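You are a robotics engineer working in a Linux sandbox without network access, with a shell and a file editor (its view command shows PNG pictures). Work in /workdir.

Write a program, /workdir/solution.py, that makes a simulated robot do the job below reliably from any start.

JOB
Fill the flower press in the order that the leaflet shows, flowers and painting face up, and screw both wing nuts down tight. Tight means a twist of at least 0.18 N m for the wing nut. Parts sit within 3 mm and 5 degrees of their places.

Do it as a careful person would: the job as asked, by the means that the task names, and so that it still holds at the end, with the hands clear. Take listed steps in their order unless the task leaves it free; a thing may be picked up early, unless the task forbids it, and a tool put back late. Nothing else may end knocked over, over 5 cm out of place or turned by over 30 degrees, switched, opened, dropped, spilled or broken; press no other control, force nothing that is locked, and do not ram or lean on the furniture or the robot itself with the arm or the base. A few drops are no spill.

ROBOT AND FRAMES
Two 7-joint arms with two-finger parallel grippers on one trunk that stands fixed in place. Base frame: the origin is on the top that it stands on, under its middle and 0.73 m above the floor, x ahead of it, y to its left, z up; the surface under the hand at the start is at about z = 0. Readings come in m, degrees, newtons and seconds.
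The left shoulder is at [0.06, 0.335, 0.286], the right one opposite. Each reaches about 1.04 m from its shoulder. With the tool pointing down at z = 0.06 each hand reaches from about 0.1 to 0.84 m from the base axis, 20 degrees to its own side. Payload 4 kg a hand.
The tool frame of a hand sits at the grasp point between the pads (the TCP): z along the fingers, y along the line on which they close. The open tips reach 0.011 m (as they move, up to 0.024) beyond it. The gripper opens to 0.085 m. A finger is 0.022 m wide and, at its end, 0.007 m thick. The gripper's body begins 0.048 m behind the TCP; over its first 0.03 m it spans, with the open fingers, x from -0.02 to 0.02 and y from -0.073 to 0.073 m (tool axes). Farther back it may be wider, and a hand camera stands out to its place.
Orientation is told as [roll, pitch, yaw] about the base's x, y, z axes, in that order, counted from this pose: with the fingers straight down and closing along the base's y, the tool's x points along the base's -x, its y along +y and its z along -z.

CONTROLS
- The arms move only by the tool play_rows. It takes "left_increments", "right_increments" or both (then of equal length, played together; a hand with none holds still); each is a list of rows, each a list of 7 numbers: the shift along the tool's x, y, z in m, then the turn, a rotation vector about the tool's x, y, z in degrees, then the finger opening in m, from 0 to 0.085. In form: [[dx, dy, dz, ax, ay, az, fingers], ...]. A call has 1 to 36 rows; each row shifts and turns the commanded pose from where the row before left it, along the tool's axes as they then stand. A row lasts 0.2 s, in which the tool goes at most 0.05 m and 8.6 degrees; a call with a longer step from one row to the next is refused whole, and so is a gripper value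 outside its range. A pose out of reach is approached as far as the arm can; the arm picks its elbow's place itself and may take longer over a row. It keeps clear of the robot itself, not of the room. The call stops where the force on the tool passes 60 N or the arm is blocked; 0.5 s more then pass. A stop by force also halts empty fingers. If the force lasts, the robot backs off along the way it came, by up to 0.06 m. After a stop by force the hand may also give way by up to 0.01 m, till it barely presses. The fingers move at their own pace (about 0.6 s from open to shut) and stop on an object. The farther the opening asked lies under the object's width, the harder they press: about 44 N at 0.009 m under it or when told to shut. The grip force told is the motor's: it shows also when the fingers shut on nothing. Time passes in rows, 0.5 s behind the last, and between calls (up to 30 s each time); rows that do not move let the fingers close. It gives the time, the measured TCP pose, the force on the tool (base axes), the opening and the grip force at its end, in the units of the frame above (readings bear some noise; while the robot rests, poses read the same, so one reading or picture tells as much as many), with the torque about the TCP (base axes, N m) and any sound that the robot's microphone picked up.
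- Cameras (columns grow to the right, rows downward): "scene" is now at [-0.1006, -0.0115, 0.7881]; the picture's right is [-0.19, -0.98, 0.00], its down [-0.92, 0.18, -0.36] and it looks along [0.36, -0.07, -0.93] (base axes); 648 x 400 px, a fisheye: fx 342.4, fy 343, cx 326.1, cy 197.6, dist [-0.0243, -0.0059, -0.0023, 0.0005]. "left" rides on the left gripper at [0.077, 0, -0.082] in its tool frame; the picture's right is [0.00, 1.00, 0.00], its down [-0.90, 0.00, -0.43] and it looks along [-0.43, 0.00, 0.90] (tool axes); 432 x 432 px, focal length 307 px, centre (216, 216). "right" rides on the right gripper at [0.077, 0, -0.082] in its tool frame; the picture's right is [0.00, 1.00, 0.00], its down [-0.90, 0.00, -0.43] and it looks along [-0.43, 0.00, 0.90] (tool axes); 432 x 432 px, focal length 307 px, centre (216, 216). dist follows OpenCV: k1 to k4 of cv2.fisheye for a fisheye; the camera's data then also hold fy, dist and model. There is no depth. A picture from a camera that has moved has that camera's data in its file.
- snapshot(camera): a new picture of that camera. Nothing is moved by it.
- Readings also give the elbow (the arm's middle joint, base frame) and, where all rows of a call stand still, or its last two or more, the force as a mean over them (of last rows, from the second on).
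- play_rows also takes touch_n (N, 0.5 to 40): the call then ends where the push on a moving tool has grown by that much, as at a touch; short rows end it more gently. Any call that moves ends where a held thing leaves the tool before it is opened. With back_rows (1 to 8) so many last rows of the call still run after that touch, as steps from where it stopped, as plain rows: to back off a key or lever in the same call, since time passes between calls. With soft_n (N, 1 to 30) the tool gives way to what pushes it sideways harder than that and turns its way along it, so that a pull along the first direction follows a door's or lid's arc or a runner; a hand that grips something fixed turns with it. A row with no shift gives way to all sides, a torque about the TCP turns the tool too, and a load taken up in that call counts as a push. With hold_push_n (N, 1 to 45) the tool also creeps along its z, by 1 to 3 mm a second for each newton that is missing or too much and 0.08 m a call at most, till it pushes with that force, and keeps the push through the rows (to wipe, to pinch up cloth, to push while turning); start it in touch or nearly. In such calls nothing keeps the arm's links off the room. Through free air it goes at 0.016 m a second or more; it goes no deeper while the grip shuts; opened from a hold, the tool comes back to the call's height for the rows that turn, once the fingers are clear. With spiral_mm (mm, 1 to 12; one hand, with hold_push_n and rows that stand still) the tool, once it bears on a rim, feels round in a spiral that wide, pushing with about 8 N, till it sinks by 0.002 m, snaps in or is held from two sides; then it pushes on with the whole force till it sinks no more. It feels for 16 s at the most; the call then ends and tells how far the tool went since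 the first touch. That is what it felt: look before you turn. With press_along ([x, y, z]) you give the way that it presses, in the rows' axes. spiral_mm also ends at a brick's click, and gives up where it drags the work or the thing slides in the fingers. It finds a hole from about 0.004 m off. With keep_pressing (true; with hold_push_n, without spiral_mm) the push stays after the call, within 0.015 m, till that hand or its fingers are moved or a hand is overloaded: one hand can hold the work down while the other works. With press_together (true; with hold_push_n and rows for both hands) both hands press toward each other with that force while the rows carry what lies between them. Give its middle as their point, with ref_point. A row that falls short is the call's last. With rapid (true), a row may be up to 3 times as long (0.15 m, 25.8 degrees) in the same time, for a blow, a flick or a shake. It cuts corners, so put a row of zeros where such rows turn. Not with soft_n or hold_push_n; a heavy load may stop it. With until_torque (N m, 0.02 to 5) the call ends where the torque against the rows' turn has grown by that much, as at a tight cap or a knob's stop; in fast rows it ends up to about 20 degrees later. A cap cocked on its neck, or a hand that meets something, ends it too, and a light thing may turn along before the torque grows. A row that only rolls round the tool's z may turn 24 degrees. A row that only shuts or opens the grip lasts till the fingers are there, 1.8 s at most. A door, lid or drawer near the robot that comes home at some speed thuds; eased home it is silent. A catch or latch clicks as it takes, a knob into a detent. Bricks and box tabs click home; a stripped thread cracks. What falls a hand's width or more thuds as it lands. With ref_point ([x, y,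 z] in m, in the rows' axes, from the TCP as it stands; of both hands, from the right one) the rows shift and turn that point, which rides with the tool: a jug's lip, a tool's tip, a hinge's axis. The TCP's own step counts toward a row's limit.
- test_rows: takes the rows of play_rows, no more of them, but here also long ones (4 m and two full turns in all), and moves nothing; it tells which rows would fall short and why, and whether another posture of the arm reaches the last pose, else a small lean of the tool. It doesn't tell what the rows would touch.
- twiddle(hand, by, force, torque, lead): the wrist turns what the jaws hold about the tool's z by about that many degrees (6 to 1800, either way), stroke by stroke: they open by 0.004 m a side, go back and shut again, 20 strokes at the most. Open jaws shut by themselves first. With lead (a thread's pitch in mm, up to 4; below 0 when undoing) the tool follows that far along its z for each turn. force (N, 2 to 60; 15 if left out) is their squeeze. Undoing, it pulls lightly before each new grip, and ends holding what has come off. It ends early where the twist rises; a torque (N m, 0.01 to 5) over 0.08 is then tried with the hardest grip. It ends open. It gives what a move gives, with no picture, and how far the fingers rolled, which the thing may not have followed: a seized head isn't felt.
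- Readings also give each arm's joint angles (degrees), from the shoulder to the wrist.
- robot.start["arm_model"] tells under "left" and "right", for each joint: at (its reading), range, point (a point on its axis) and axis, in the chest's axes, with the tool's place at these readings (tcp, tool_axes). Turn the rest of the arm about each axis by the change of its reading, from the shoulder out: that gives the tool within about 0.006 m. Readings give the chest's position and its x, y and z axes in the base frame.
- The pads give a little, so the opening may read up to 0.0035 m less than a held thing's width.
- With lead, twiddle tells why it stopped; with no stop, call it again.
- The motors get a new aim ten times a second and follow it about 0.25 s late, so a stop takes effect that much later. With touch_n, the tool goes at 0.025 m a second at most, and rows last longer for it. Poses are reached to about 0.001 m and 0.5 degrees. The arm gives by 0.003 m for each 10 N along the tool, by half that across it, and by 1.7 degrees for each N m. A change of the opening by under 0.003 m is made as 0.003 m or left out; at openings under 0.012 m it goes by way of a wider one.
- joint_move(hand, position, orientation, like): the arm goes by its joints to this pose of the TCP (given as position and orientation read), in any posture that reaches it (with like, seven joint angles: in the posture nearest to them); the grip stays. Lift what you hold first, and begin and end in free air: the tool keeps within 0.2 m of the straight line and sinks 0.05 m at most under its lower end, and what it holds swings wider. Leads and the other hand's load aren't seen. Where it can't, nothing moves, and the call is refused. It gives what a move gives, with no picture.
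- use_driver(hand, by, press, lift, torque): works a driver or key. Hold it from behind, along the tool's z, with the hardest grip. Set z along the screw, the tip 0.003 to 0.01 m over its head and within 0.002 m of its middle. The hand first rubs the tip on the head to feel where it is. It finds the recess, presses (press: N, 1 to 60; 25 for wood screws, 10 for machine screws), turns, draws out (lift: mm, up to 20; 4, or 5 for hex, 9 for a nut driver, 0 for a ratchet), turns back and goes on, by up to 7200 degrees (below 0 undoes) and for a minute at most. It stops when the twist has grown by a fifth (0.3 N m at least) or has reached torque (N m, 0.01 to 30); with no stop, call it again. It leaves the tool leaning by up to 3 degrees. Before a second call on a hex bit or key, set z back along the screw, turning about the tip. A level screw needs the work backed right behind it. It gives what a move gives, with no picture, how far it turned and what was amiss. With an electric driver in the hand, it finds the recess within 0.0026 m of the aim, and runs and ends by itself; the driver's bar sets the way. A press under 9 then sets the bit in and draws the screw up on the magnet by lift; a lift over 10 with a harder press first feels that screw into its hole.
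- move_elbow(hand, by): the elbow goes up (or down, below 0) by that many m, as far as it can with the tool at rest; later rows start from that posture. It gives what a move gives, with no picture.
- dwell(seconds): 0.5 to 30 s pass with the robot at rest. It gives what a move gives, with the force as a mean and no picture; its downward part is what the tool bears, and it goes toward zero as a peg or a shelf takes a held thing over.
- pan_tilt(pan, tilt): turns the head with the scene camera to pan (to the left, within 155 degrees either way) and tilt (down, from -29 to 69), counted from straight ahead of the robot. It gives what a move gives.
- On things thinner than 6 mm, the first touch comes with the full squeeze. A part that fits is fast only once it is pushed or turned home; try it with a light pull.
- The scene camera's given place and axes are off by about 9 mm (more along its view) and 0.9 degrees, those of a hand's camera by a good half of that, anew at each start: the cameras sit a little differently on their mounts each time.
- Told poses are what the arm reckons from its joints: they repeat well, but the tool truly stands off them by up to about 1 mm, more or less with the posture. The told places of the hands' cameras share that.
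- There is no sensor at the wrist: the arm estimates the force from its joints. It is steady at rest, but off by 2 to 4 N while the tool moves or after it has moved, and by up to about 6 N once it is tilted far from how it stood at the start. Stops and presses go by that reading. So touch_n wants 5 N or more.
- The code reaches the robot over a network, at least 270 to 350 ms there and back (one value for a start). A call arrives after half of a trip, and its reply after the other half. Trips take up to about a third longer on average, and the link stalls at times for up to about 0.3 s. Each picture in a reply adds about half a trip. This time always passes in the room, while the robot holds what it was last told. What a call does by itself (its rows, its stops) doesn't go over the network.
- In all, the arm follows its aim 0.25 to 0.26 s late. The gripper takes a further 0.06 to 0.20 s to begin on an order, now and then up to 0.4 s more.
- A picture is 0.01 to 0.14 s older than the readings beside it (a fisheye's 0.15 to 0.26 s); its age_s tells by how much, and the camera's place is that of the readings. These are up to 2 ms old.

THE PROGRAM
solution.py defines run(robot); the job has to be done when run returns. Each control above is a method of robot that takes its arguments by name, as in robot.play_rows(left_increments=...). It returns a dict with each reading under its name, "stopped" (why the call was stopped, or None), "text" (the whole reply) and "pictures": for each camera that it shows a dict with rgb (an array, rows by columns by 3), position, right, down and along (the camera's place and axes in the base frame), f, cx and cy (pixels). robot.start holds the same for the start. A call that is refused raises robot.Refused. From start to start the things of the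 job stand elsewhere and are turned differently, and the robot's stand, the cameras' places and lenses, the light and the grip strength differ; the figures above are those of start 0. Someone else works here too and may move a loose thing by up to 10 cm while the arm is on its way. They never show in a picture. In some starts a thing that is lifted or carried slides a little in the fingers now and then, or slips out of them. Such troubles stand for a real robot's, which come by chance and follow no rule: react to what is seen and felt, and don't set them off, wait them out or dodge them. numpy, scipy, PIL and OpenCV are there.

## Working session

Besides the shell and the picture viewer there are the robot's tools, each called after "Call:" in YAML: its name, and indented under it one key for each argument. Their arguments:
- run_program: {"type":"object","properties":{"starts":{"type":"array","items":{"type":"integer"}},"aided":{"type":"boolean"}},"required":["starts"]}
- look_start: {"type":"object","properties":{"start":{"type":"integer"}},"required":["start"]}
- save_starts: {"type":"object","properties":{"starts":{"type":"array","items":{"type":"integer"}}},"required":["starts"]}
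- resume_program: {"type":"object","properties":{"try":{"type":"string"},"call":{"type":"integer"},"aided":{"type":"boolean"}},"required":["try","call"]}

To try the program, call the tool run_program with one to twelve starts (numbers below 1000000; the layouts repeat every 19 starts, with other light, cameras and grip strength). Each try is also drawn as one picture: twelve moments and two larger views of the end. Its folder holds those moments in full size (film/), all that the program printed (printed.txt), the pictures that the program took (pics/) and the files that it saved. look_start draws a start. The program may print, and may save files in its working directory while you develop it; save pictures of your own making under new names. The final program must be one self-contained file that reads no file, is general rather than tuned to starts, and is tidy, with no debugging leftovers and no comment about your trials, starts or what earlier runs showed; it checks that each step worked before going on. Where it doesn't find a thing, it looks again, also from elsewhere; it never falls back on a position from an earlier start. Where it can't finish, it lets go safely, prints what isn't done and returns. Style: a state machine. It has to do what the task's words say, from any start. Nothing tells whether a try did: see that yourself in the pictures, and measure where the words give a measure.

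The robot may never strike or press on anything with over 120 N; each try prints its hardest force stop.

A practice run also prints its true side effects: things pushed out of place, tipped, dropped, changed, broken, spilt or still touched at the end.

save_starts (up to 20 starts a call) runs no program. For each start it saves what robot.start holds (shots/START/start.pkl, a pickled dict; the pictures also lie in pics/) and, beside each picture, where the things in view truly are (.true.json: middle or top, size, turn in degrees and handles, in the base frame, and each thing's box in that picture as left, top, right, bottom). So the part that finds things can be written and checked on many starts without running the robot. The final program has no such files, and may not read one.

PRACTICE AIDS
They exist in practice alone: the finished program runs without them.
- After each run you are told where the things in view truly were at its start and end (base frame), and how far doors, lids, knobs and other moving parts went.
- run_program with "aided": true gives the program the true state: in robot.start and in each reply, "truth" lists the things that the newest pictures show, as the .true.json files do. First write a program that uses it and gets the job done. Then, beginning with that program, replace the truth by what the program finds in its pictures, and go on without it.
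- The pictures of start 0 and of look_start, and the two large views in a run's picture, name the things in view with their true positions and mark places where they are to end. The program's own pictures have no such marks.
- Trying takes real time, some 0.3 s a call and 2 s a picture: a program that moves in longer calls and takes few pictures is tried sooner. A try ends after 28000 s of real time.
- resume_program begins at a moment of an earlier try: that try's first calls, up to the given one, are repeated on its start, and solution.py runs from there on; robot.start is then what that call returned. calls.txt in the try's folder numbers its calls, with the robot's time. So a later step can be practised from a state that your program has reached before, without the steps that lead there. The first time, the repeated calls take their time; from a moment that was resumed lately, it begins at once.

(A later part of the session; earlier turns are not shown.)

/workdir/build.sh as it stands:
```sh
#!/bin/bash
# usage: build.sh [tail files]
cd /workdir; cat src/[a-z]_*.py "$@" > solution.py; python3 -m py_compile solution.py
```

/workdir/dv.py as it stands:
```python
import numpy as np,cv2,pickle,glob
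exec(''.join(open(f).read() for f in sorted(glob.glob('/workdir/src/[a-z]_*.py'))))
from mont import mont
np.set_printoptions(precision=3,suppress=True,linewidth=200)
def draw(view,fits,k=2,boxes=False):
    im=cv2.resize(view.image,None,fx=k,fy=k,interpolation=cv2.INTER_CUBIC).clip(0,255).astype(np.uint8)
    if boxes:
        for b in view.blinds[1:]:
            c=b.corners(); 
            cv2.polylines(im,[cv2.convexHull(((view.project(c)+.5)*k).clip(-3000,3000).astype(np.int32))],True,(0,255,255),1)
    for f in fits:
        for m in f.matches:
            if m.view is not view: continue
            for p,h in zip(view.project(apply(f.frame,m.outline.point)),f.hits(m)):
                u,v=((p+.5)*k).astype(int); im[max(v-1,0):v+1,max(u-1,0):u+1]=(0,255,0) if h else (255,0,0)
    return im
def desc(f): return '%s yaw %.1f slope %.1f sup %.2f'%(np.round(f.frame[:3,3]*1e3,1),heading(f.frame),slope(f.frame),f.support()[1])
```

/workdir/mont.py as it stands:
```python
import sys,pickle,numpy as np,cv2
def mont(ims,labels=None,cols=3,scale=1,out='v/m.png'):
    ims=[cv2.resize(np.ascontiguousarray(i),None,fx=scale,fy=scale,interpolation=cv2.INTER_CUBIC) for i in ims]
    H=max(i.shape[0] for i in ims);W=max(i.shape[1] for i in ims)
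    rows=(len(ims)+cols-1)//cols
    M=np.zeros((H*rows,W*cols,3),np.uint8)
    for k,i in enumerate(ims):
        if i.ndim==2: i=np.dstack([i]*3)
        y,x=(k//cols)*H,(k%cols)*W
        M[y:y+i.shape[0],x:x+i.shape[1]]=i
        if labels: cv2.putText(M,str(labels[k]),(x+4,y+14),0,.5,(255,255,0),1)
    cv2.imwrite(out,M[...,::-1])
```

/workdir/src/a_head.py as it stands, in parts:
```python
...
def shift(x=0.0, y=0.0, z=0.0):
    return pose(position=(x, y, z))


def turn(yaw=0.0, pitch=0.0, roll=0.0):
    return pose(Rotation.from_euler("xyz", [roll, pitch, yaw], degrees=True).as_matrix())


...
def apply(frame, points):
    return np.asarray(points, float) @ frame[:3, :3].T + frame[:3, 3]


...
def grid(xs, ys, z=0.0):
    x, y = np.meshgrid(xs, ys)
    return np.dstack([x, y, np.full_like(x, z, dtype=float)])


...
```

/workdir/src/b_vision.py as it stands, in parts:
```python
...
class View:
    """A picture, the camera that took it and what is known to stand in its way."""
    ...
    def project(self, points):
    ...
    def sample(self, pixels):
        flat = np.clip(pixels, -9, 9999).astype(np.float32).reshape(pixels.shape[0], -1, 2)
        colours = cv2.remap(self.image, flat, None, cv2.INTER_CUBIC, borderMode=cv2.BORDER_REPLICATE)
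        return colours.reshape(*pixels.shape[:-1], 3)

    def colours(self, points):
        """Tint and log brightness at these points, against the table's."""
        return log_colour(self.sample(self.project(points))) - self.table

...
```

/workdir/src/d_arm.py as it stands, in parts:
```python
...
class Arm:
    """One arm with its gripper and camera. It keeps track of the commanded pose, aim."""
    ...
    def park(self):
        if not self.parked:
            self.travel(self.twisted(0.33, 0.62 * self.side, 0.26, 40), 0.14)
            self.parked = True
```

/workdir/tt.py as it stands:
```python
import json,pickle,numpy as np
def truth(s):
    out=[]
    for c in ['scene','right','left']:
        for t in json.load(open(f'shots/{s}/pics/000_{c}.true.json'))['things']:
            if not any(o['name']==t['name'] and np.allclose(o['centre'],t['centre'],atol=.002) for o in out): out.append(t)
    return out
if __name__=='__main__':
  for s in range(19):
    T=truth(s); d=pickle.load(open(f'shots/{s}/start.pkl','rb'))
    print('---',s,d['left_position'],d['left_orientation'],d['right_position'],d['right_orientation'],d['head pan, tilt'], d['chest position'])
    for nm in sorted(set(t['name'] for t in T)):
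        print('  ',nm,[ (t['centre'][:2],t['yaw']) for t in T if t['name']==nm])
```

```bash
cd /workdir && cat t1.py t4.py && python3 tt.py | head -60 && cat shots/0/pics/000_scene.true.json | head -c 3500; nproc
```

```text
from dv import *
from tt import truth
import time
names={BASE:'flower press base',TOP:'painted top board'}
for s in range(19):
    d=pickle.load(open(f'shots/{s}/start.pkl','rb')); T=truth(s); t0=time.time(); out=[]
    for h in('left','right'):
        v=View(d['pictures'][h],opening=.085)
        for k in (*BLOTTERS,PAD,TOP,BASE,BLOCK):
            got=spot_parts(v,k); tr=[t for t in T if t['name']==names.get(k,k.name)]
            for f in got:
                e=min([np.hypot(*(f.frame[:2,3]-t['centre'][:2])) for t in tr]+[9])
                hf=head_first(k,v,f.frame) if k.painted else f.frame
                out.append('%s%s(%.0f,z%.0f,%.2f%s)'%('!!' if e>.015 else '',k.name[:5],e*1e3,f.frame[2,3]*1e3,f.support()[1],',nohead' if hf is None else (',%.0f'%heading(hf) if k.painted else '')))
            for t in tr:
                c=apply(shift(*t['centre'][:2],.015)@turn(t['yaw']),grid([-k.size[0]/2,k.size[0]/2],[-.025,.025]).reshape(-1,3))
                if v.sees(c).all() and not any(np.hypot(*(f.frame[:2,3]-t['centre'][:2]))<.015 for f in got): out.append('MISS '+k.name)
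    print(s,'%.1fs'%(time.time()-t0),*out)
import dv,time
from dv import *
out={}
for s in (8,13,15):
    T,LOG=pickle.load(open(f'runs/005_start{s}/log.pkl','rb'))
    for h in('left','right'):
        V=[View(p,opening=o) for t,hh,p,o in LOG if hh==h and t=='cal']
        kinds={k.name:k for k in (*BLOTTERS,PAD)}
        parts=[(kinds[t['name']],shift(*t['centre'][:2],.016+kinds[t['name']].size[2])@turn(t['yaw'])) for t in T if ('blotter' if h=='left' else 'pad') in t['name']]
        frames=[p[1] for p in parts]; mount=np.zeros(7); t0=time.time()
        for it in range(2):
            S=[]
            for v in V:
                v.remount(mount)
                for i,(k,_) in enumerate(parts):
                    f=fit_outline([v],part_model(k),frames[i],play(.008,.003,.5,2),(14,9,6,3.5,2.5,2) if it==0 else (4,2.5,2))
                    if is_part(k,f) and f.shows('',share=.8): S.append((i,f.matches[0],f.hits(f.matches[0])))
            mount,frames,med=adjust_mount(mount,[at_height(f,p[1][2,3]) for f,p in zip(frames,parts)],S)
            print(s,h,len(S),'t',mount[:3]*1e3,'r',np.degrees(mount[3:6]),'f %.4f med %.3f'%(mount[6],med),'z',np.array([f[2,3] for f in frames])*1e3,'%.1fs'%(time.time()-t0))
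        out[s,h]=mount
        # radial residual after per-sighting free fit
        rr=[];ee=[]
        for i,m,c in S:
            d=(m.pixel-216)[c]; r=np.linalg.norm(d,axis=1); cs=(unit(d)*m.normal[c]).sum(1); k=abs(cs)>.7
            rr+=list(r[k]); ee+=list((m.misses(frames[i])[c]/cs)[k])
        rr=np.array(rr);ee=np.array(ee); print('     radial',[round(float(np.median(ee[(rr>a)&(rr<a+40)])),2) for a in range(20,260,40) if ((rr>a)&(rr<a+40)).any()])
pickle.dump(out,open('mounts.pkl','wb'))
--- 0 [0.4391, 0.1362, 0.2863] [0.0, 0.0, 0.1] [0.4187, -0.1917, 0.3463] [0.1, 0.0, 0.0] [-10.9, 68.8] [0.0, -0.0002, 0.2859]
   corrugated pad [([0.246, -0.199], -5.0), ([0.239, -0.279], -5.0), ([0.232, -0.358], -5.0), ([0.225, -0.438], -5.0)]
   daisy blotter [([0.222, 0.18], -10.0)]
   fern blotter [([0.249, 0.337], -10.0)]
   flower press base [([0.294, -0.053], 75.0)]
   leaflet [([0.62, -0.113], -88.0)]
   painted top board [([0.425, -0.031], 93.0)]
   pansy blotter [([0.208, 0.101], -10.0)]
   peg block [([0.368, 0.125], -73.0)]
   poppy blotter [([0.235, 0.258], -10.0)]
   steel washer [([0.377, 0.096], 107.0), ([0.362, -0.328], 124.0)]
   wing nut [([0.359, 0.153], 107.0), ([0.395, -0.378], 124.0)]
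--- 1 [0.43, 0.471, 0.3465] [0.0, 0.0, 0.0] [0.3759, 0.0214, 0.2597] [0.0, -0.1, 0.2] [7.3, 68.8] [-0.0001, -0.0001, 0.2858]
   corrugated pad [([0.241, 0.071], -18.0), ([0.216, -0.005], -18.0), ([0.192, -0.081], -18.0), ([0.168, -0.157], -18.0)]
   daisy blotter [([0.259, 0.472], 15.0)]
   drying rest [([0.204, -0.043], -108.0)]
   fern blotter [([0.219, 0.627], 15.0)]
   flower press base [([0.209, 0.277], -157.0)]
   painted top board [([0.425, 0.205], 98.0)]
   pansy blotter [([0.279, 0.395], 15.0)]
   peg block [([0.428, -0.06], -113.0)]
   poppy blotter [([0.239, 0.55], 15.0)]
   steel washer [([0.451, 0.398], 88.0), ([0.44, -0.032], 67.0)]
   wing nut [([0.454, 0.458], 88.0), ([0.417, -0.088], 67.0)]
--- 2 [0.4017, 0.5157, 0.2934] [0.0, -0.1, 0.0] [0.3746, 0.0321, 0.3302] [0.0, 0.0, 0.0] [9.3, 59.7] [-0.0, -0.0002, 0.2858]
   corrugated pad [([0.217, 0.055], -2.0), ([0.214, -0.025], -2.0), ([0.212, -0.105], -2.0), ([0.209, -0.185], -2.0)]
   daisy blotter [([0.274, 0.482], -15.0)]
   drying rest [([0.285, 0.52], -105.0)]
   fern blotter [([0.316, 0.636], -15.0)]
   flower press base [([0.313, 0.17], -27.0)]
   painted top board [([0.464, 0.263], 81.0)]
   pansy blotter [([0.254, 0.404], -15.0)]
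   peg block [([0.425, 0.46], -81.0)]
   poppy blotter [([0.295, 0.559], -15.0)]
   steel washer [([0.429, 0.43], 99.0), ([0.483, 0.075], 74.0)]
   wing nut [([0.42, 0.489], 99.0), ([0.466, 0.017], 74.0)]
--- 3 [0.4885, 0.5171, 0.3263] [-0.1, 0.0, 0.1] [0.3717, 0.0562, 0.3149] [0.1, 0.0, 0.1] [-5.4, 48.5] [-0.0002, 0.0001, 0.2858]
   corrugated pad [([0.268, -0.032], -15.0), ([0.247, -0.11], -15.0), ([0.226, -0.187], -15.0), ([0.206, -0.264], -15.0)]
   daisy blotter [([0.266, 0.425], -7.0)]
   fern blotter [([0.284, 0.584], -7.0)]
   flower press base [([0.2, 0.195], 128.0)]
   painted top board [([0.382, 0.15], -47.0)]
   pansy blotter [([0.256, 0.345], -7.0)]
   peg block [([0.431, -0.056], -74.0), ([0.418, 0.4], -80.0)]
   poppy blotter [([0.275, 0.504], -7.0)]
   steel washer [([0.424, 0.371], 100.0), ([0.422, -0.027], 106.0)]
   wing nut [([0.413, 0.43], 100.0), ([0.439, -0.084], 106.0)]
--- 4 [0.4475, 0.605, 0.2598] [0.0, 0.0, 0.1] [0.376, 0.0169, 0.2598] [0.1, 0.0, 0.0] [39.2, 68.8] [0.0, -0.0001, 0.2858]
   corrugated pad [([0.332, -0.018], -18.0), ([0.308, -0.094], -18.0), ([0.283, -0.17], -18.0), ([0.258, -0.246], -18.0)]
   daisy blotter [([0.279, 0.384], 23.0)]
   drying rest [([0.295, -0.132], -108.0)]
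   fern blotter [([0.217, 0.531], 23.0)]
   flower press base [([0.238, 0.146], 109.0)]
   painted top board [([0.394, 0.094], 170.0)]
   pansy blotter [([0.31, 0.31], 23.0)]
   peg block [([0.493, -0.02], -83.0)]
   poppy blotter [([0.248, 0.458], 23.0)]
   steel washer [([0.438, 0.406], 116.0), ([0.489, 0.01], 97.0)]
   wing nut [([0.411, 0.46], 116.0), ([0.497, -0.049], 97.0)]
--- 5 [0.4396, 0.3206, 0.2799] [0.0, -0.1, 0.1] [0.3738, -0.0411, 0.3451] [0.0, 0.0, 0.0] [-4.3, 53.9] [-0.0001, -0.0001, 0.2858]
{"time_s": 0.0, "things": [{"name": "flower press base", "centre": [0.294, -0.053, 0.034], "size": [0.164, 0.056, 0.067], "yaw": 75.0, "tilt": 0, "foot_top_z": [0.0, 0.067], "box": [278, 150, 344, 176]}, {"name": "daisy blotter", "centre": [0.222, 0.18, 0.018], "size": [0.15, 0.05, 0.003], "yaw": -10.0, "tilt": 0, "foot_top_z": [0.016, 0.019], "box": [212, 178, 236, 236]}, {"name": "corrugated pad", "centre": [0.246, -0.199, 0.018], "size": [0.15, 0.05, 0.004], "yaw": -5.0, "tilt": 0, "foot_top_z": [0.016, 0.02], "box": [358, 142, 388, 198]}, {"name": "fern blotter", "centre": [0.249, 0.337, 0.018], "size": [0.15, 0.05, 0.003], "yaw": -10.0, "tilt": 0, "foot_top_z": [0.016, 0.019], "box": [154, 180, 179, 236]}, {"name": "corrugated pad", "centre": [0.239, -0.279, 0.018], "size": [0.15, 0.05, 0.004], "yaw": -5.0, "tilt": 0, "foot_top_z": [0.016, 0.02], "box": [387, 139, 418, 195]}, {"name": "pansy blotter", "centre": [0.208, 0.101, 0.018], "size": [0.15, 0.05, 0.003], "yaw": -10.0, "tilt": 0, "foot_top_z": [0.016, 0.019], "box": [244, 176, 267, 235]}, {"name": "corrugated pad", "centre": [0.232, -0.358, 0.018], "size": [0.15, 0.05, 0.004], "yaw": -5.0, "tilt": 0, "foot_top_z": [0.016, 0.02], "box": [416, 137, 447, 192]}, {"name": "poppy blotter", "centre": [0.235, 0.258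, 0.018], "size": [0.15, 0.05, 0.003], "yaw": -10.0, "tilt": 0, "foot_top_z": [0.016, 0.019], "box": [182, 179, 207, 237]}, {"name": "corrugated pad", "centre": [0.225, -0.438, 0.018], "size": [0.15, 0.05, 0.004], "yaw": -5.0, "tilt": 0, "foot_top_z": [0.016, 0.02], "box": [443, 135, 468, 178]}, {"name": "painted top board", "centre": [0.425, -0.031, 0.006], "size": [0.164, 0.056, 0.011], "yaw": 93.0, "tilt": 0, "foot_top_z": [0.0, 0.011], "box": [263, 109, 326, 141]}, {"name": "steel washer", "centre": [0.377, 0.096, 0.022], "size": [0.023, 0.023, 0.002], "yaw": 107.0, "tilt": 0, "foot_top_z": [0.021, 0.023]}, {"name": "steel washer", "centre": [0.362, -0.328, 0.022], "size": [0.023, 0.023, 0.002], "yaw": 124.0, "tilt": 0, "foot_top_z": [0.021, 0.023]}, {"name": "wing nut", "centre": [0.359, 0.153, 0.03], "size": [0.033, 0.014, 0.018], "yaw": 107.0, "tilt": 0, "foot_top_z": [0.021, 0.039]}, {"name": "wing nut", "centre": [0.395, -0.378, 0.03], "size": [0.033, 0.014, 0.018], "yaw": 124.0, "tilt": 0, "foot_top_z": [0.021, 0.039]}, {"name": "peg block", "centre": [0.368, 0.125, 0.013], "size": [0.104, 0.04, 0.025], "yaw": -73.0, "tilt": 0, "foot_top_z": [0.0, 0.025], "box": [220, 138, 262, 168]}, {"name": "leaflet", "centre": [0.62, -0.113, 0.133], "size": [0.42, 0.193, 0.265], "yaw": -88.0, "tilt": 0, "foot_top_z": [0.0, 0.265], "box": [214, -11, 389, 109]}]}2
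```

```bash
cd /workdir && cat > t6.py <<'E'
from dv import *
ims=[];lab=[]
for s in (8,13,15):
    T,L=pickle.load(open(f'runs/005_start{s}/log.pkl','rb'))
    for tag,h,p,o in L:
        if tag=='scene': ims.append(p['rgb']); lab.append(s)
mont(ims,lab,1,1.5)
E
python3 t6.py
```

```text
(no output)
```

View /workdir/v/m.png

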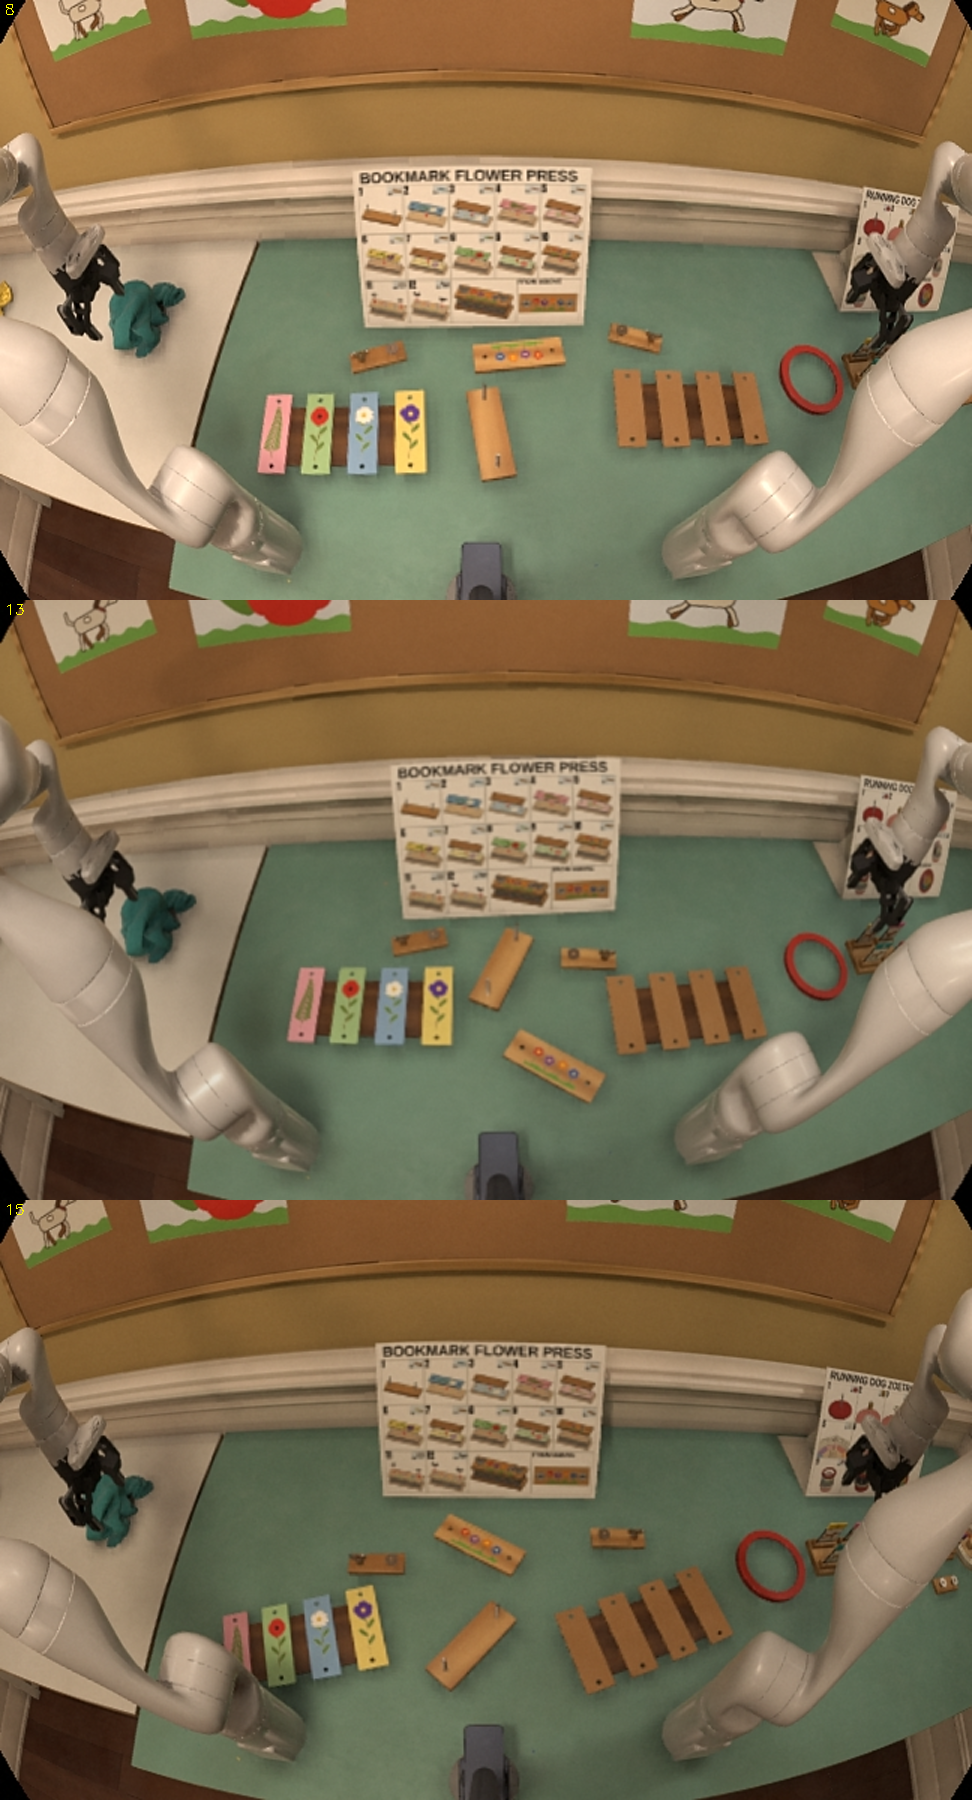

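```bash
cd /workdir && cat > x2.py <<'E'

import pickle
def run(robot):
    L,R=Arm(robot,'left'),Arm(robot,'right')
    R.park(); L.park()
    robot.pan_tilt(pan=0,tilt=54); r=robot.snapshot(camera='scene')
    pickle.dump((r.get('truth'),r['pictures']['scene']),open('scene.pkl','wb'))
E
./build.sh x2.py
cat > t7.py <<'E'
from dv import *
T,L=pickle.load(open(f'runs/005_start8/log.pkl','rb'))
ims=[];lab=[]
for s in (8,13,15):
    T,L=pickle.load(open(f'runs/005_start{s}/log.pkl','rb'))
    ims+=[p['rgb'] for tag,h,p,o in L if tag=='wing nut'][:3]
mont(ims,None,3,1.3)
E
python3 t7.py
```

```text
(no output)
```

View /workdir/v/m.png

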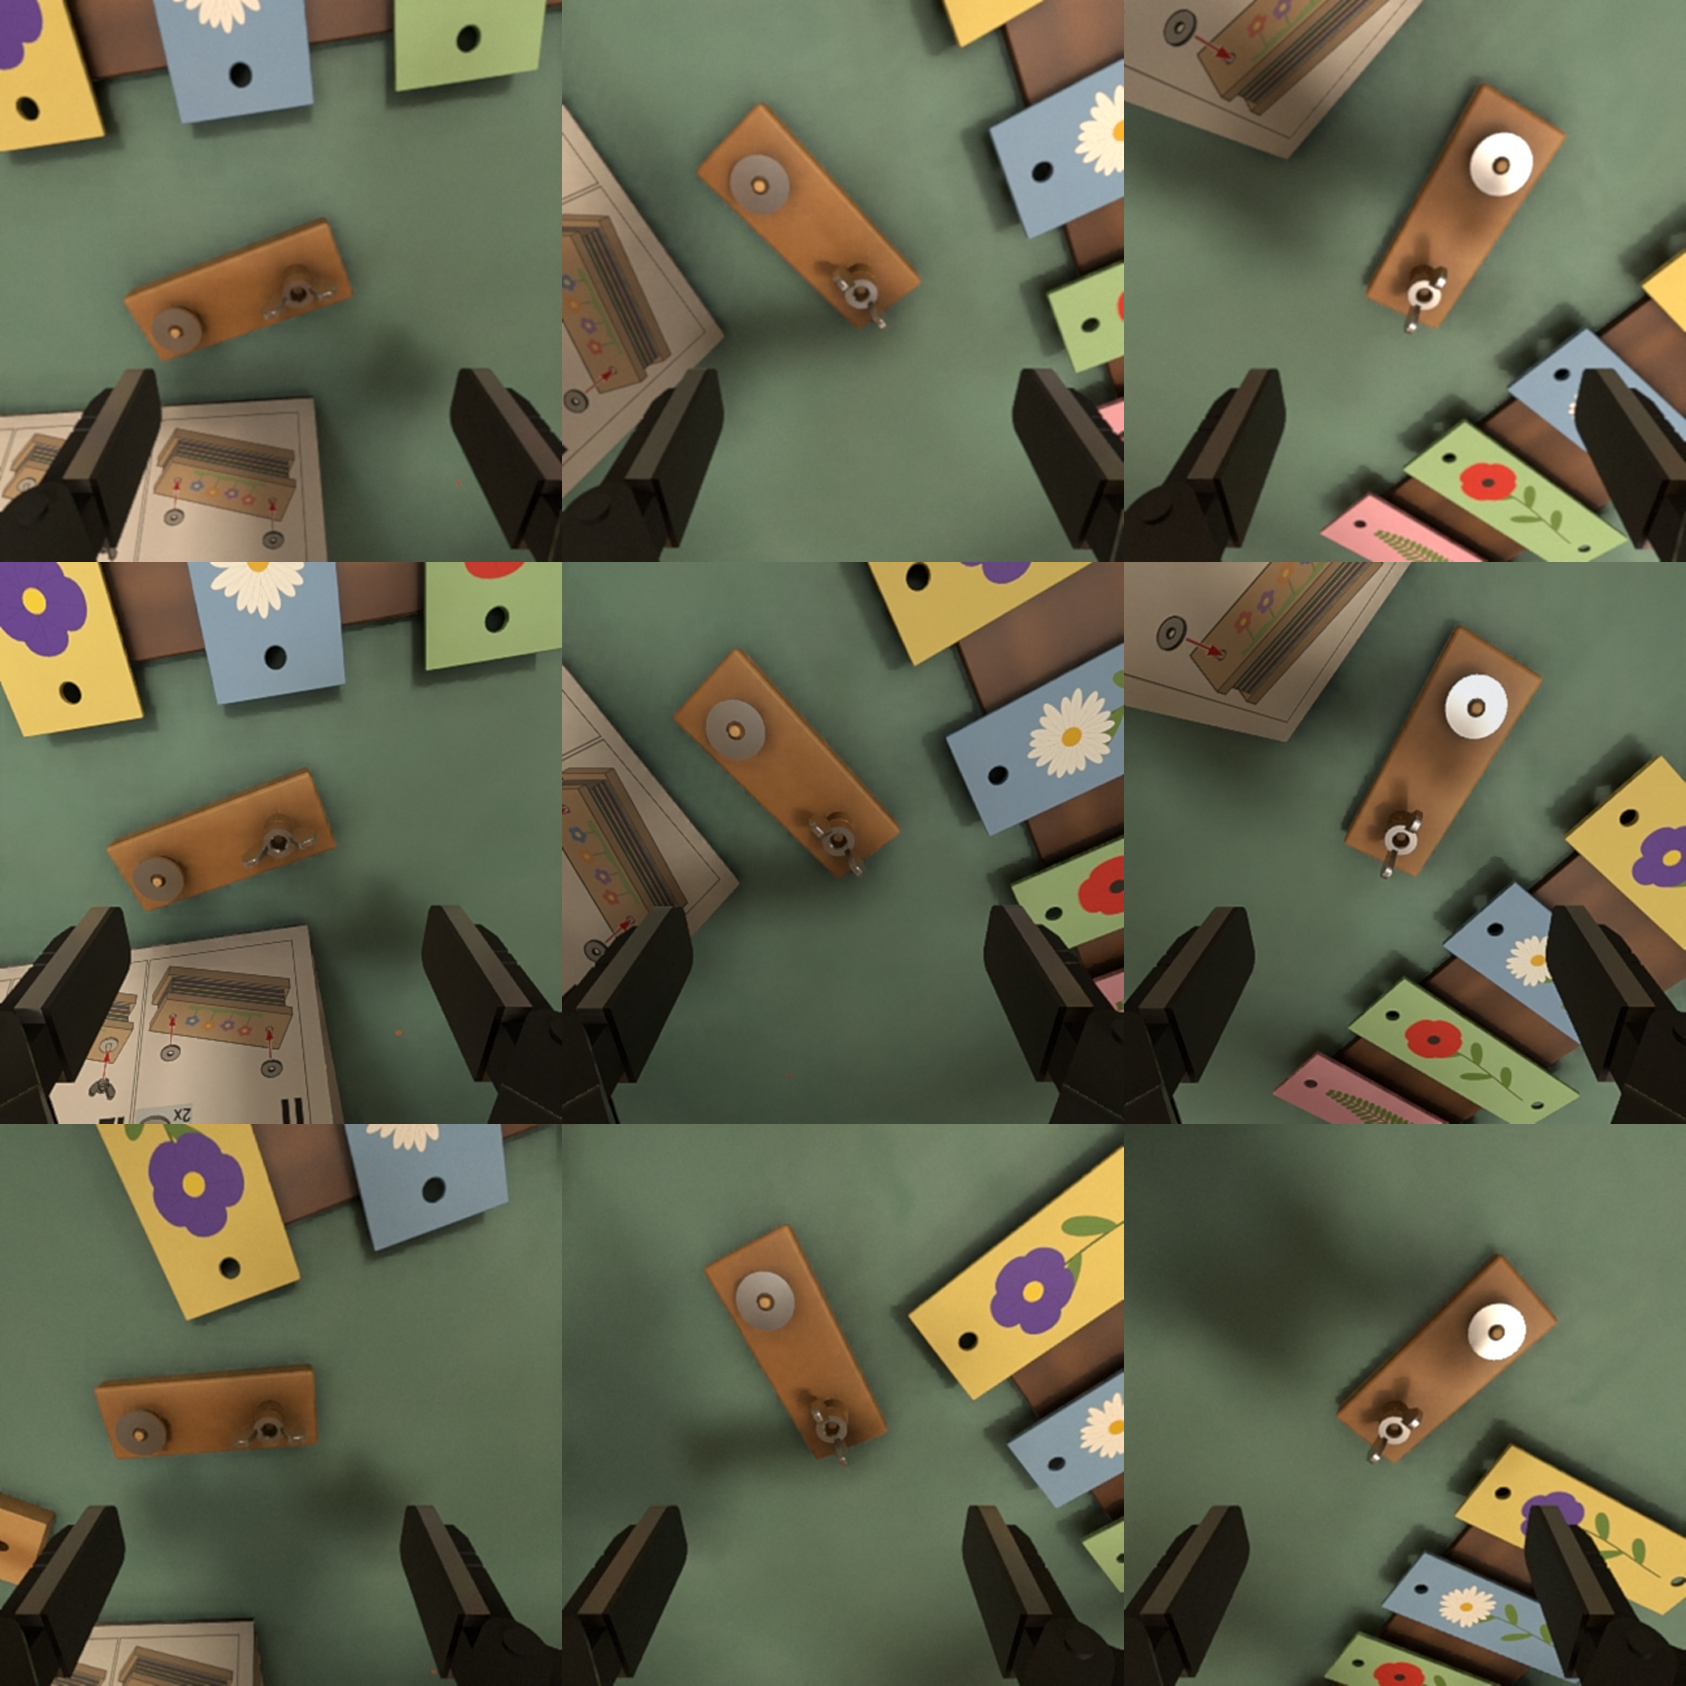

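Call:
run_program:
  starts: [19,20,21,22,23,24]
  aided: true

```text
start 19: the program ran to its end; ended at 10 s after 4 calls; force stops 0; side effects: none; picture: runs/006_start19/film.png
truly, at the start (base frame, m): flower press base middle [0.294, -0.053, 0.034], turned 75.0 degrees; daisy blotter middle [0.222, 0.18, 0.018], turned -10.0 degrees; corrugated pad middle [0.246, -0.199, 0.018], turned -5.0 degrees; fern blotter middle [0.249, 0.337, 0.018], turned -10.0 degrees; corrugated pad middle [0.239, -0.279, 0.018], turned -5.0 degrees; pansy blotter middle [0.208, 0.101, 0.018], turned -10.0 degrees; corrugated pad middle [0.232, -0.358, 0.018], turned -5.0 degrees; poppy blotter middle [0.235, 0.258, 0.018], turned -10.0 degrees; corrugated pad middle [0.225, -0.438, 0.018], turned -5.0 degrees; painted top board middle [0.425, -0.031, 0.006], turned 93.0 degrees; steel washer middle [0.377, 0.096, 0.022], turned 107.0 degrees; steel washer middle [0.362, -0.328, 0.022], turned 124.0 degrees; wing nut middle [0.359, 0.153, 0.03], turned 107.0 degrees; wing nut middle [0.395, -0.378, 0.03], turned 124.0 degrees; leaflet middle [0.62, -0.113, 0.133], turned -88.0 degrees; peg block middle [0.368, 0.125, 0.013], turned -73.0 degrees
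truly, at the end (base frame, m): flower press base middle [0.294, -0.053, 0.034], turned 75.0 degrees; daisy blotter middle [0.222, 0.18, 0.018], turned -10.0 degrees; corrugated pad middle [0.246, -0.199, 0.018], turned -5.0 degrees; fern blotter middle [0.249, 0.337, 0.018], turned -10.0 degrees; corrugated pad middle [0.239, -0.279, 0.018], turned -5.0 degrees; pansy blotter middle [0.208, 0.101, 0.018], turned -10.0 degrees; corrugated pad middle [0.232, -0.358, 0.018], turned -5.0 degrees; poppy blotter middle [0.235, 0.258, 0.018], turned -10.0 degrees; corrugated pad middle [0.225, -0.438, 0.018], turned -5.0 degrees; painted top board middle [0.425, -0.031, 0.006], turned 93.0 degrees; steel washer middle [0.377, 0.096, 0.022], turned 107.0 degrees; rim ring middle [0.363, -0.675, 0.007], turned -90.0 degrees; picture card middle [0.348, -0.82, 0.055], turned -90.0 degrees; picture card middle [0.398, -0.82, 0.055], turned -90.0 degrees; teal painting smock middle [0.499, 0.783, 0.024], its own corners (two of the hem, then the upper outer ends) [[0.512, 0.879, 0.005], [0.587, 0.697, 0.003], [0.523, 0.74, 0.008], [0.444, 0.778, 0.003]], the middle of its top edge [0.564, 0.807, 0.001], 20% lying open; spindle knob middle [0.263, -0.84, 0.012], turned 90.0 degrees

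start 20: the program ran to its end; ended at 10 s after 4 calls; force stops 0; side effects: none; picture: runs/006_start20/film.png
truly, at the start (base frame, m): flower press base middle [0.209, 0.277, 0.034], turned -157.0 degrees; daisy blotter middle [0.26, 0.472, 0.018], turned 14.0 degrees; corrugated pad middle [0.241, 0.071, 0.018], turned -18.0 degrees; fern blotter middle [0.22, 0.627, 0.018], turned 14.0 degrees; corrugated pad middle [0.216, -0.005, 0.018], turned -18.0 degrees; pansy blotter middle [0.28, 0.395, 0.018], turned 14.0 degrees; corrugated pad middle [0.192, -0.081, 0.018], turned -18.0 degrees; poppy blotter middle [0.24, 0.55, 0.018], turned 14.0 degrees; corrugated pad middle [0.168, -0.157, 0.018], turned -18.0 degrees; painted top board middle [0.426, 0.205, 0.006], turned 98.0 degrees; steel washer middle [0.451, 0.398, 0.022], turned 88.0 degrees; steel washer middle [0.44, -0.032, 0.022], turned 67.0 degrees; wing nut middle [0.454, 0.458, 0.03], turned 88.0 degrees; wing nut middle [0.417, -0.088, 0.03], turned 67.0 degrees; peg block middle [0.428, -0.06, 0.013], turned -113.0 degrees; drying rest middle [0.204, -0.043, 0.008], turned -108.0 degrees
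truly, at the end (base frame, m): flower press base middle [0.209, 0.277, 0.034], turned -157.0 degrees; daisy blotter middle [0.26, 0.472, 0.018], turned 14.0 degrees; corrugated pad middle [0.241, 0.071, 0.018], turned -18.0 degrees; fern blotter middle [0.22, 0.627, 0.018], turned 14.0 degrees; corrugated pad middle [0.216, -0.005, 0.018], turned -18.0 degrees; pansy blotter middle [0.28, 0.395, 0.018], turned 14.0 degrees; corrugated pad middle [0.192, -0.081, 0.018], turned -18.0 degrees; poppy blotter middle [0.24, 0.55, 0.018], turned 14.0 degrees; corrugated pad middle [0.168, -0.157, 0.018], turned -18.0 degrees; painted top board middle [0.426, 0.205, 0.006], turned 98.0 degrees; steel washer middle [0.451, 0.398, 0.022], turned 88.0 degrees; wing nut middle [0.454, 0.458, 0.03], turned 88.0 degrees; picture card middle [0.348, -0.6, 0.055], turned -90.0 degrees; picture card middle [0.398, -0.6, 0.055], turned -90.0 degrees; picture card middle [0.348, -0.52, 0.055], turned -90.0 degrees; picture card middle [0.398, -0.52, 0.055], turned -90.0 degrees

start 21: the program ran to its end; ended at 10 s after 4 calls; force stops 0; side effects: none; picture: runs/006_start21/film.png
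truly, at the start (base frame, m): flower press base middle [0.313, 0.17, 0.034], turned -27.0 degrees; daisy blotter middle [0.274, 0.482, 0.018], turned -15.0 degrees; corrugated pad middle [0.217, 0.055, 0.018], turned -2.0 degrees; fern blotter middle [0.316, 0.636, 0.018], turned -15.0 degrees; corrugated pad middle [0.214, -0.025, 0.018], turned -2.0 degrees; pansy blotter middle [0.254, 0.404, 0.018], turned -15.0 degrees; corrugated pad middle [0.212, -0.105, 0.018], turned -2.0 degrees; poppy blotter middle [0.295, 0.559, 0.018], turned -15.0 degrees; corrugated pad middle [0.209, -0.185, 0.018], turned -2.0 degrees; painted top board middle [0.464, 0.263, 0.006], turned 81.0 degrees; steel washer middle [0.429, 0.43, 0.022], turned 99.0 degrees; steel washer middle [0.483, 0.075, 0.022], turned 74.0 degrees; wing nut middle [0.42, 0.489, 0.03], turned 99.0 degrees; wing nut middle [0.466, 0.017, 0.03], turned 74.0 degrees; peg block middle [0.474, 0.046, 0.013], turned -106.0 degrees; peg block middle [0.425, 0.46, 0.013], turned -81.0 degrees
truly, at the end (base frame, m): flower press base middle [0.313, 0.17, 0.034], turned -27.0 degrees; daisy blotter middle [0.274, 0.482, 0.018], turned -15.0 degrees; corrugated pad middle [0.217, 0.055, 0.018], turned -2.0 degrees; fern blotter middle [0.316, 0.636, 0.018], turned -15.0 degrees; corrugated pad middle [0.214, -0.025, 0.018], turned -2.0 degrees; pansy blotter middle [0.254, 0.404, 0.018], turned -15.0 degrees; corrugated pad middle [0.212, -0.105, 0.018], turned -2.0 degrees; poppy blotter middle [0.295, 0.559, 0.018], turned -15.0 degrees; corrugated pad middle [0.209, -0.185, 0.018], turned -2.0 degrees; painted top board middle [0.464, 0.263, 0.006], turned 81.0 degrees; steel washer middle [0.429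, 0.43, 0.022], turned 99.0 degrees; wing nut middle [0.42, 0.489, 0.03], turned 99.0 degrees; picture card middle [0.348, -0.6, 0.055], turned -90.0 degrees; picture card middle [0.398, -0.6, 0.055], turned -90.0 degrees; picture card middle [0.348, -0.52, 0.055], turned -90.0 degrees; picture card middle [0.398, -0.52, 0.055], turned -90.0 degrees

start 22: the program ran to its end; ended at 11 s after 4 calls; force stops 0; side effects: none; picture: runs/006_start22/film.png
truly, at the start (base frame, m): flower press base middle [0.2, 0.195, 0.034], turned 128.0 degrees; daisy blotter middle [0.266, 0.425, 0.018], turned -7.0 degrees; corrugated pad middle [0.268, -0.032, 0.018], turned -15.0 degrees; fern blotter middle [0.285, 0.584, 0.018], turned -7.0 degrees; corrugated pad middle [0.247, -0.11, 0.018], turned -15.0 degrees; pansy blotter middle [0.256, 0.345, 0.018], turned -7.0 degrees; corrugated pad middle [0.226, -0.187, 0.018], turned -15.0 degrees; poppy blotter middle [0.275, 0.504, 0.018], turned -7.0 degrees; corrugated pad middle [0.206, -0.264, 0.018], turned -15.0 degrees; painted top board middle [0.382, 0.15, 0.006], turned -48.0 degrees; steel washer middle [0.424, 0.371, 0.022], turned 100.0 degrees; steel washer middle [0.422, -0.027, 0.022], turned 106.0 degrees; wing nut middle [0.413, 0.43, 0.03], turned 100.0 degrees; wing nut middle [0.439, -0.085, 0.03], turned 106.0 degrees; peg block middle [0.43, -0.056, 0.013], turned -74.0 degrees; drying rest middle [0.27, 0.464, 0.008], turned -97.0 degrees
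truly, at the end (base frame, m): flower press base middle [0.2, 0.195, 0.034], turned 128.0 degrees; daisy blotter middle [0.266, 0.425, 0.018], turned -7.0 degrees; corrugated pad middle [0.268, -0.032, 0.018], turned -15.0 degrees; fern blotter middle [0.285, 0.584, 0.018], turned -7.0 degrees; corrugated pad middle [0.247, -0.11, 0.018], turned -15.0 degrees; pansy blotter middle [0.256, 0.345, 0.018], turned -7.0 degrees; corrugated pad middle [0.226, -0.187, 0.018], turned -15.0 degrees; poppy blotter middle [0.275, 0.504, 0.018], turned -7.0 degrees; corrugated pad middle [0.206, -0.264, 0.018], turned -15.0 degrees; painted top board middle [0.382, 0.15, 0.006], turned -48.0 degrees; steel washer middle [0.424, 0.371, 0.022], turned 100.0 degrees; wing nut middle [0.413, 0.43, 0.03], turned 100.0 degrees; picture card middle [0.348, -0.65, 0.055], turned -90.0 degrees; picture card middle [0.298, -0.65, 0.055], turned -90.0 degrees; picture card middle [0.348, -0.57, 0.055], turned -90.0 degrees; picture card middle [0.298, -0.57, 0.055], turned -90.0 degrees

start 23: the program ran to its end; ended at 11 s after 4 calls; force stops 0; side effects: none; picture: runs/006_start23/film.png
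truly, at the start (base frame, m): flower press base middle [0.238, 0.146, 0.034], turned 109.0 degrees; daisy blotter middle [0.279, 0.384, 0.018], turned 23.0 degrees; corrugated pad middle [0.332, -0.018, 0.018], turned -18.0 degrees; fern blotter middle [0.217, 0.531, 0.018], turned 23.0 degrees; corrugated pad middle [0.308, -0.094, 0.018], turned -18.0 degrees; pansy blotter middle [0.31, 0.31, 0.018], turned 23.0 degrees; corrugated pad middle [0.283, -0.17, 0.018], turned -18.0 degrees; poppy blotter middle [0.248, 0.458, 0.018], turned 23.0 degrees; corrugated pad middle [0.258, -0.246, 0.018], turned -18.0 degrees; painted top board middle [0.394, 0.094, 0.006], turned 170.0 degrees; steel washer middle [0.438, 0.406, 0.022], turned 116.0 degrees; steel washer middle [0.489, 0.01, 0.022], turned 97.0 degrees; wing nut middle [0.412, 0.46, 0.03], turned 116.0 degrees; wing nut middle [0.497, -0.05, 0.03], turned 97.0 degrees; peg block middle [0.425, 0.433, 0.013], turned -64.0 degrees; peg block middle [0.493, -0.02, 0.013], turned -83.0 degrees
truly, at the end (base frame, m): flower press base middle [0.238, 0.146, 0.034], turned 109.0 degrees; daisy blotter middle [0.279, 0.384, 0.018], turned 23.0 degrees; corrugated pad middle [0.332, -0.018, 0.018], turned -18.0 degrees; fern blotter middle [0.217, 0.531, 0.018], turned 23.0 degrees; corrugated pad middle [0.308, -0.094, 0.018], turned -18.0 degrees; pansy blotter middle [0.31, 0.31, 0.018], turned 23.0 degrees; corrugated pad middle [0.283, -0.17, 0.018], turned -18.0 degrees; poppy blotter middle [0.248, 0.458, 0.018], turned 23.0 degrees; corrugated pad middle [0.258, -0.246, 0.018], turned -18.0 degrees; painted top board middle [0.394, 0.094, 0.006], turned 170.0 degrees; steel washer middle [0.438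, 0.406, 0.022], turned 116.0 degrees; wing nut middle [0.412, 0.46, 0.03], turned 116.0 degrees; picture card middle [0.348, -0.65, 0.055], turned -90.0 degrees; picture card middle [0.348, -0.57, 0.055], turned -90.0 degrees; picture card middle [0.398, -0.65, 0.055], turned -90.0 degrees; picture card middle [0.398, -0.57, 0.055], turned -90.0 degrees

start 24: the program ran to its end; ended at 10 s after 4 calls; force stops 0; side effects: none; picture: runs/006_start24/film.png
truly, at the start (base frame, m): flower press base middle [0.196, 0.06, 0.034], turned 161.0 degrees; daisy blotter middle [0.302, 0.257, 0.018], turned 22.0 degrees; corrugated pad middle [0.315, -0.158, 0.018], turned -5.0 degrees; fern blotter middle [0.243, 0.406, 0.018], turned 22.0 degrees; corrugated pad middle [0.308, -0.238, 0.018], turned -5.0 degrees; pansy blotter middle [0.332, 0.183, 0.018], turned 22.0 degrees; corrugated pad middle [0.302, -0.318, 0.018], turned -5.0 degrees; poppy blotter middle [0.273, 0.332, 0.018], turned 22.0 degrees; corrugated pad middle [0.295, -0.397, 0.018], turned -5.0 degrees; painted top board middle [0.393, -0.009, 0.006], turned -172.0 degrees; steel washer middle [0.472, 0.108, 0.022], turned 87.0 degrees; steel washer middle [0.46, -0.141, 0.022], turned 88.0 degrees; wing nut middle [0.476, 0.168, 0.03], turned 87.0 degrees; wing nut middle [0.457, -0.201, 0.03], turned 88.0 degrees; peg block middle [0.458, -0.171, 0.013], turned -92.0 degrees; leaflet middle [0.624, 0.038, 0.133], turned -92.0 degrees
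truly, at the end (base frame, m): flower press base middle [0.196, 0.06, 0.034], turned 161.0 degrees; daisy blotter middle [0.302, 0.257, 0.018], turned 22.0 degrees; corrugated pad middle [0.315, -0.158, 0.018], turned -5.0 degrees; fern blotter middle [0.243, 0.406, 0.018], turned 22.0 degrees; corrugated pad middle [0.308, -0.238, 0.018], turned -5.0 degrees; pansy blotter middle [0.332, 0.183, 0.018], turned 22.0 degrees; corrugated pad middle [0.302, -0.318, 0.018], turned -5.0 degrees; poppy blotter middle [0.273, 0.332, 0.018], turned 22.0 degrees; corrugated pad middle [0.295, -0.397, 0.018], turned -5.0 degrees; painted top board middle [0.393, -0.009, 0.006], turned -172.0 degrees; steel washer middle [0.472, 0.108, 0.022], turned 87.0 degrees; wing nut middle [0.476, 0.168, 0.03], turned 87.0 degrees; picture card middle [0.348, -0.72, 0.055], turned -90.0 degrees; picture card middle [0.398, -0.72, 0.055], turned -90.0 degrees; rim ring middle [0.363, -0.575, 0.007], turned -90.0 degrees; picture card middle [0.348, -0.8, 0.055], turned -90.0 degrees
```

```bash
cd /workdir && cat > sc.py <<'E'
from dv import *
import os,json
def full_truth(s):
    from tt import truth
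    T=truth(s%19)
    return T
def scenes():
    out=[]
    for s in (8,13,15):
        T,L=pickle.load(open(f'runs/005_start{s}/log.pkl','rb'))
        out+=[(s,p) for tag,h,p,o in L if tag=='scene']
    for f in sorted(glob.glob('runs/*/scene.pkl')):
        out.append((int(f.split('start')[1].split('/')[0]),pickle.load(open(f,'rb'))[1]))
    return out
E
cat > t8.py <<'E'
from sc import *
ims=[]
for s,p in scenes():
    v=View(p)
    pts=grid(np.arange(.0,.75,.003),np.arange(-.85,.9,.003),0.0)
    c=v.colours(pts); im=v.sample(v.project(pts)).clip(0,255).astype(np.uint8)
    ims.append(np.ascontiguousarray(im.transpose(1,0,2)[::-1,::-1]))
    T=full_truth(s); l=[t for t in T if t['name']=='leaflet']
    if l:
        l=l[0]; f=shift(*l['centre'][:2])@turn(l['yaw']+90)
        q=apply(f,grid([-.09,-.088],np.linspace(-.2,.2,30),.004)); 
        print(s,v.table,np.median(v.colours(q).reshape(-1,3),0),l['centre'],l['yaw'],l['size'])
mont(ims,None,2,1.3)
E
python3 t8.py
```

```text
15 [-0.129 -0.25   4.654] [ 0.071 -0.021 -0.162] [0.633, -0.014, 0.133] -91.0 [0.42, 0.193, 0.265]
19 [-0.152 -0.201  4.762] [0.271 0.044 0.345] [0.62, -0.113, 0.133] -88.0 [0.42, 0.193, 0.265]
```

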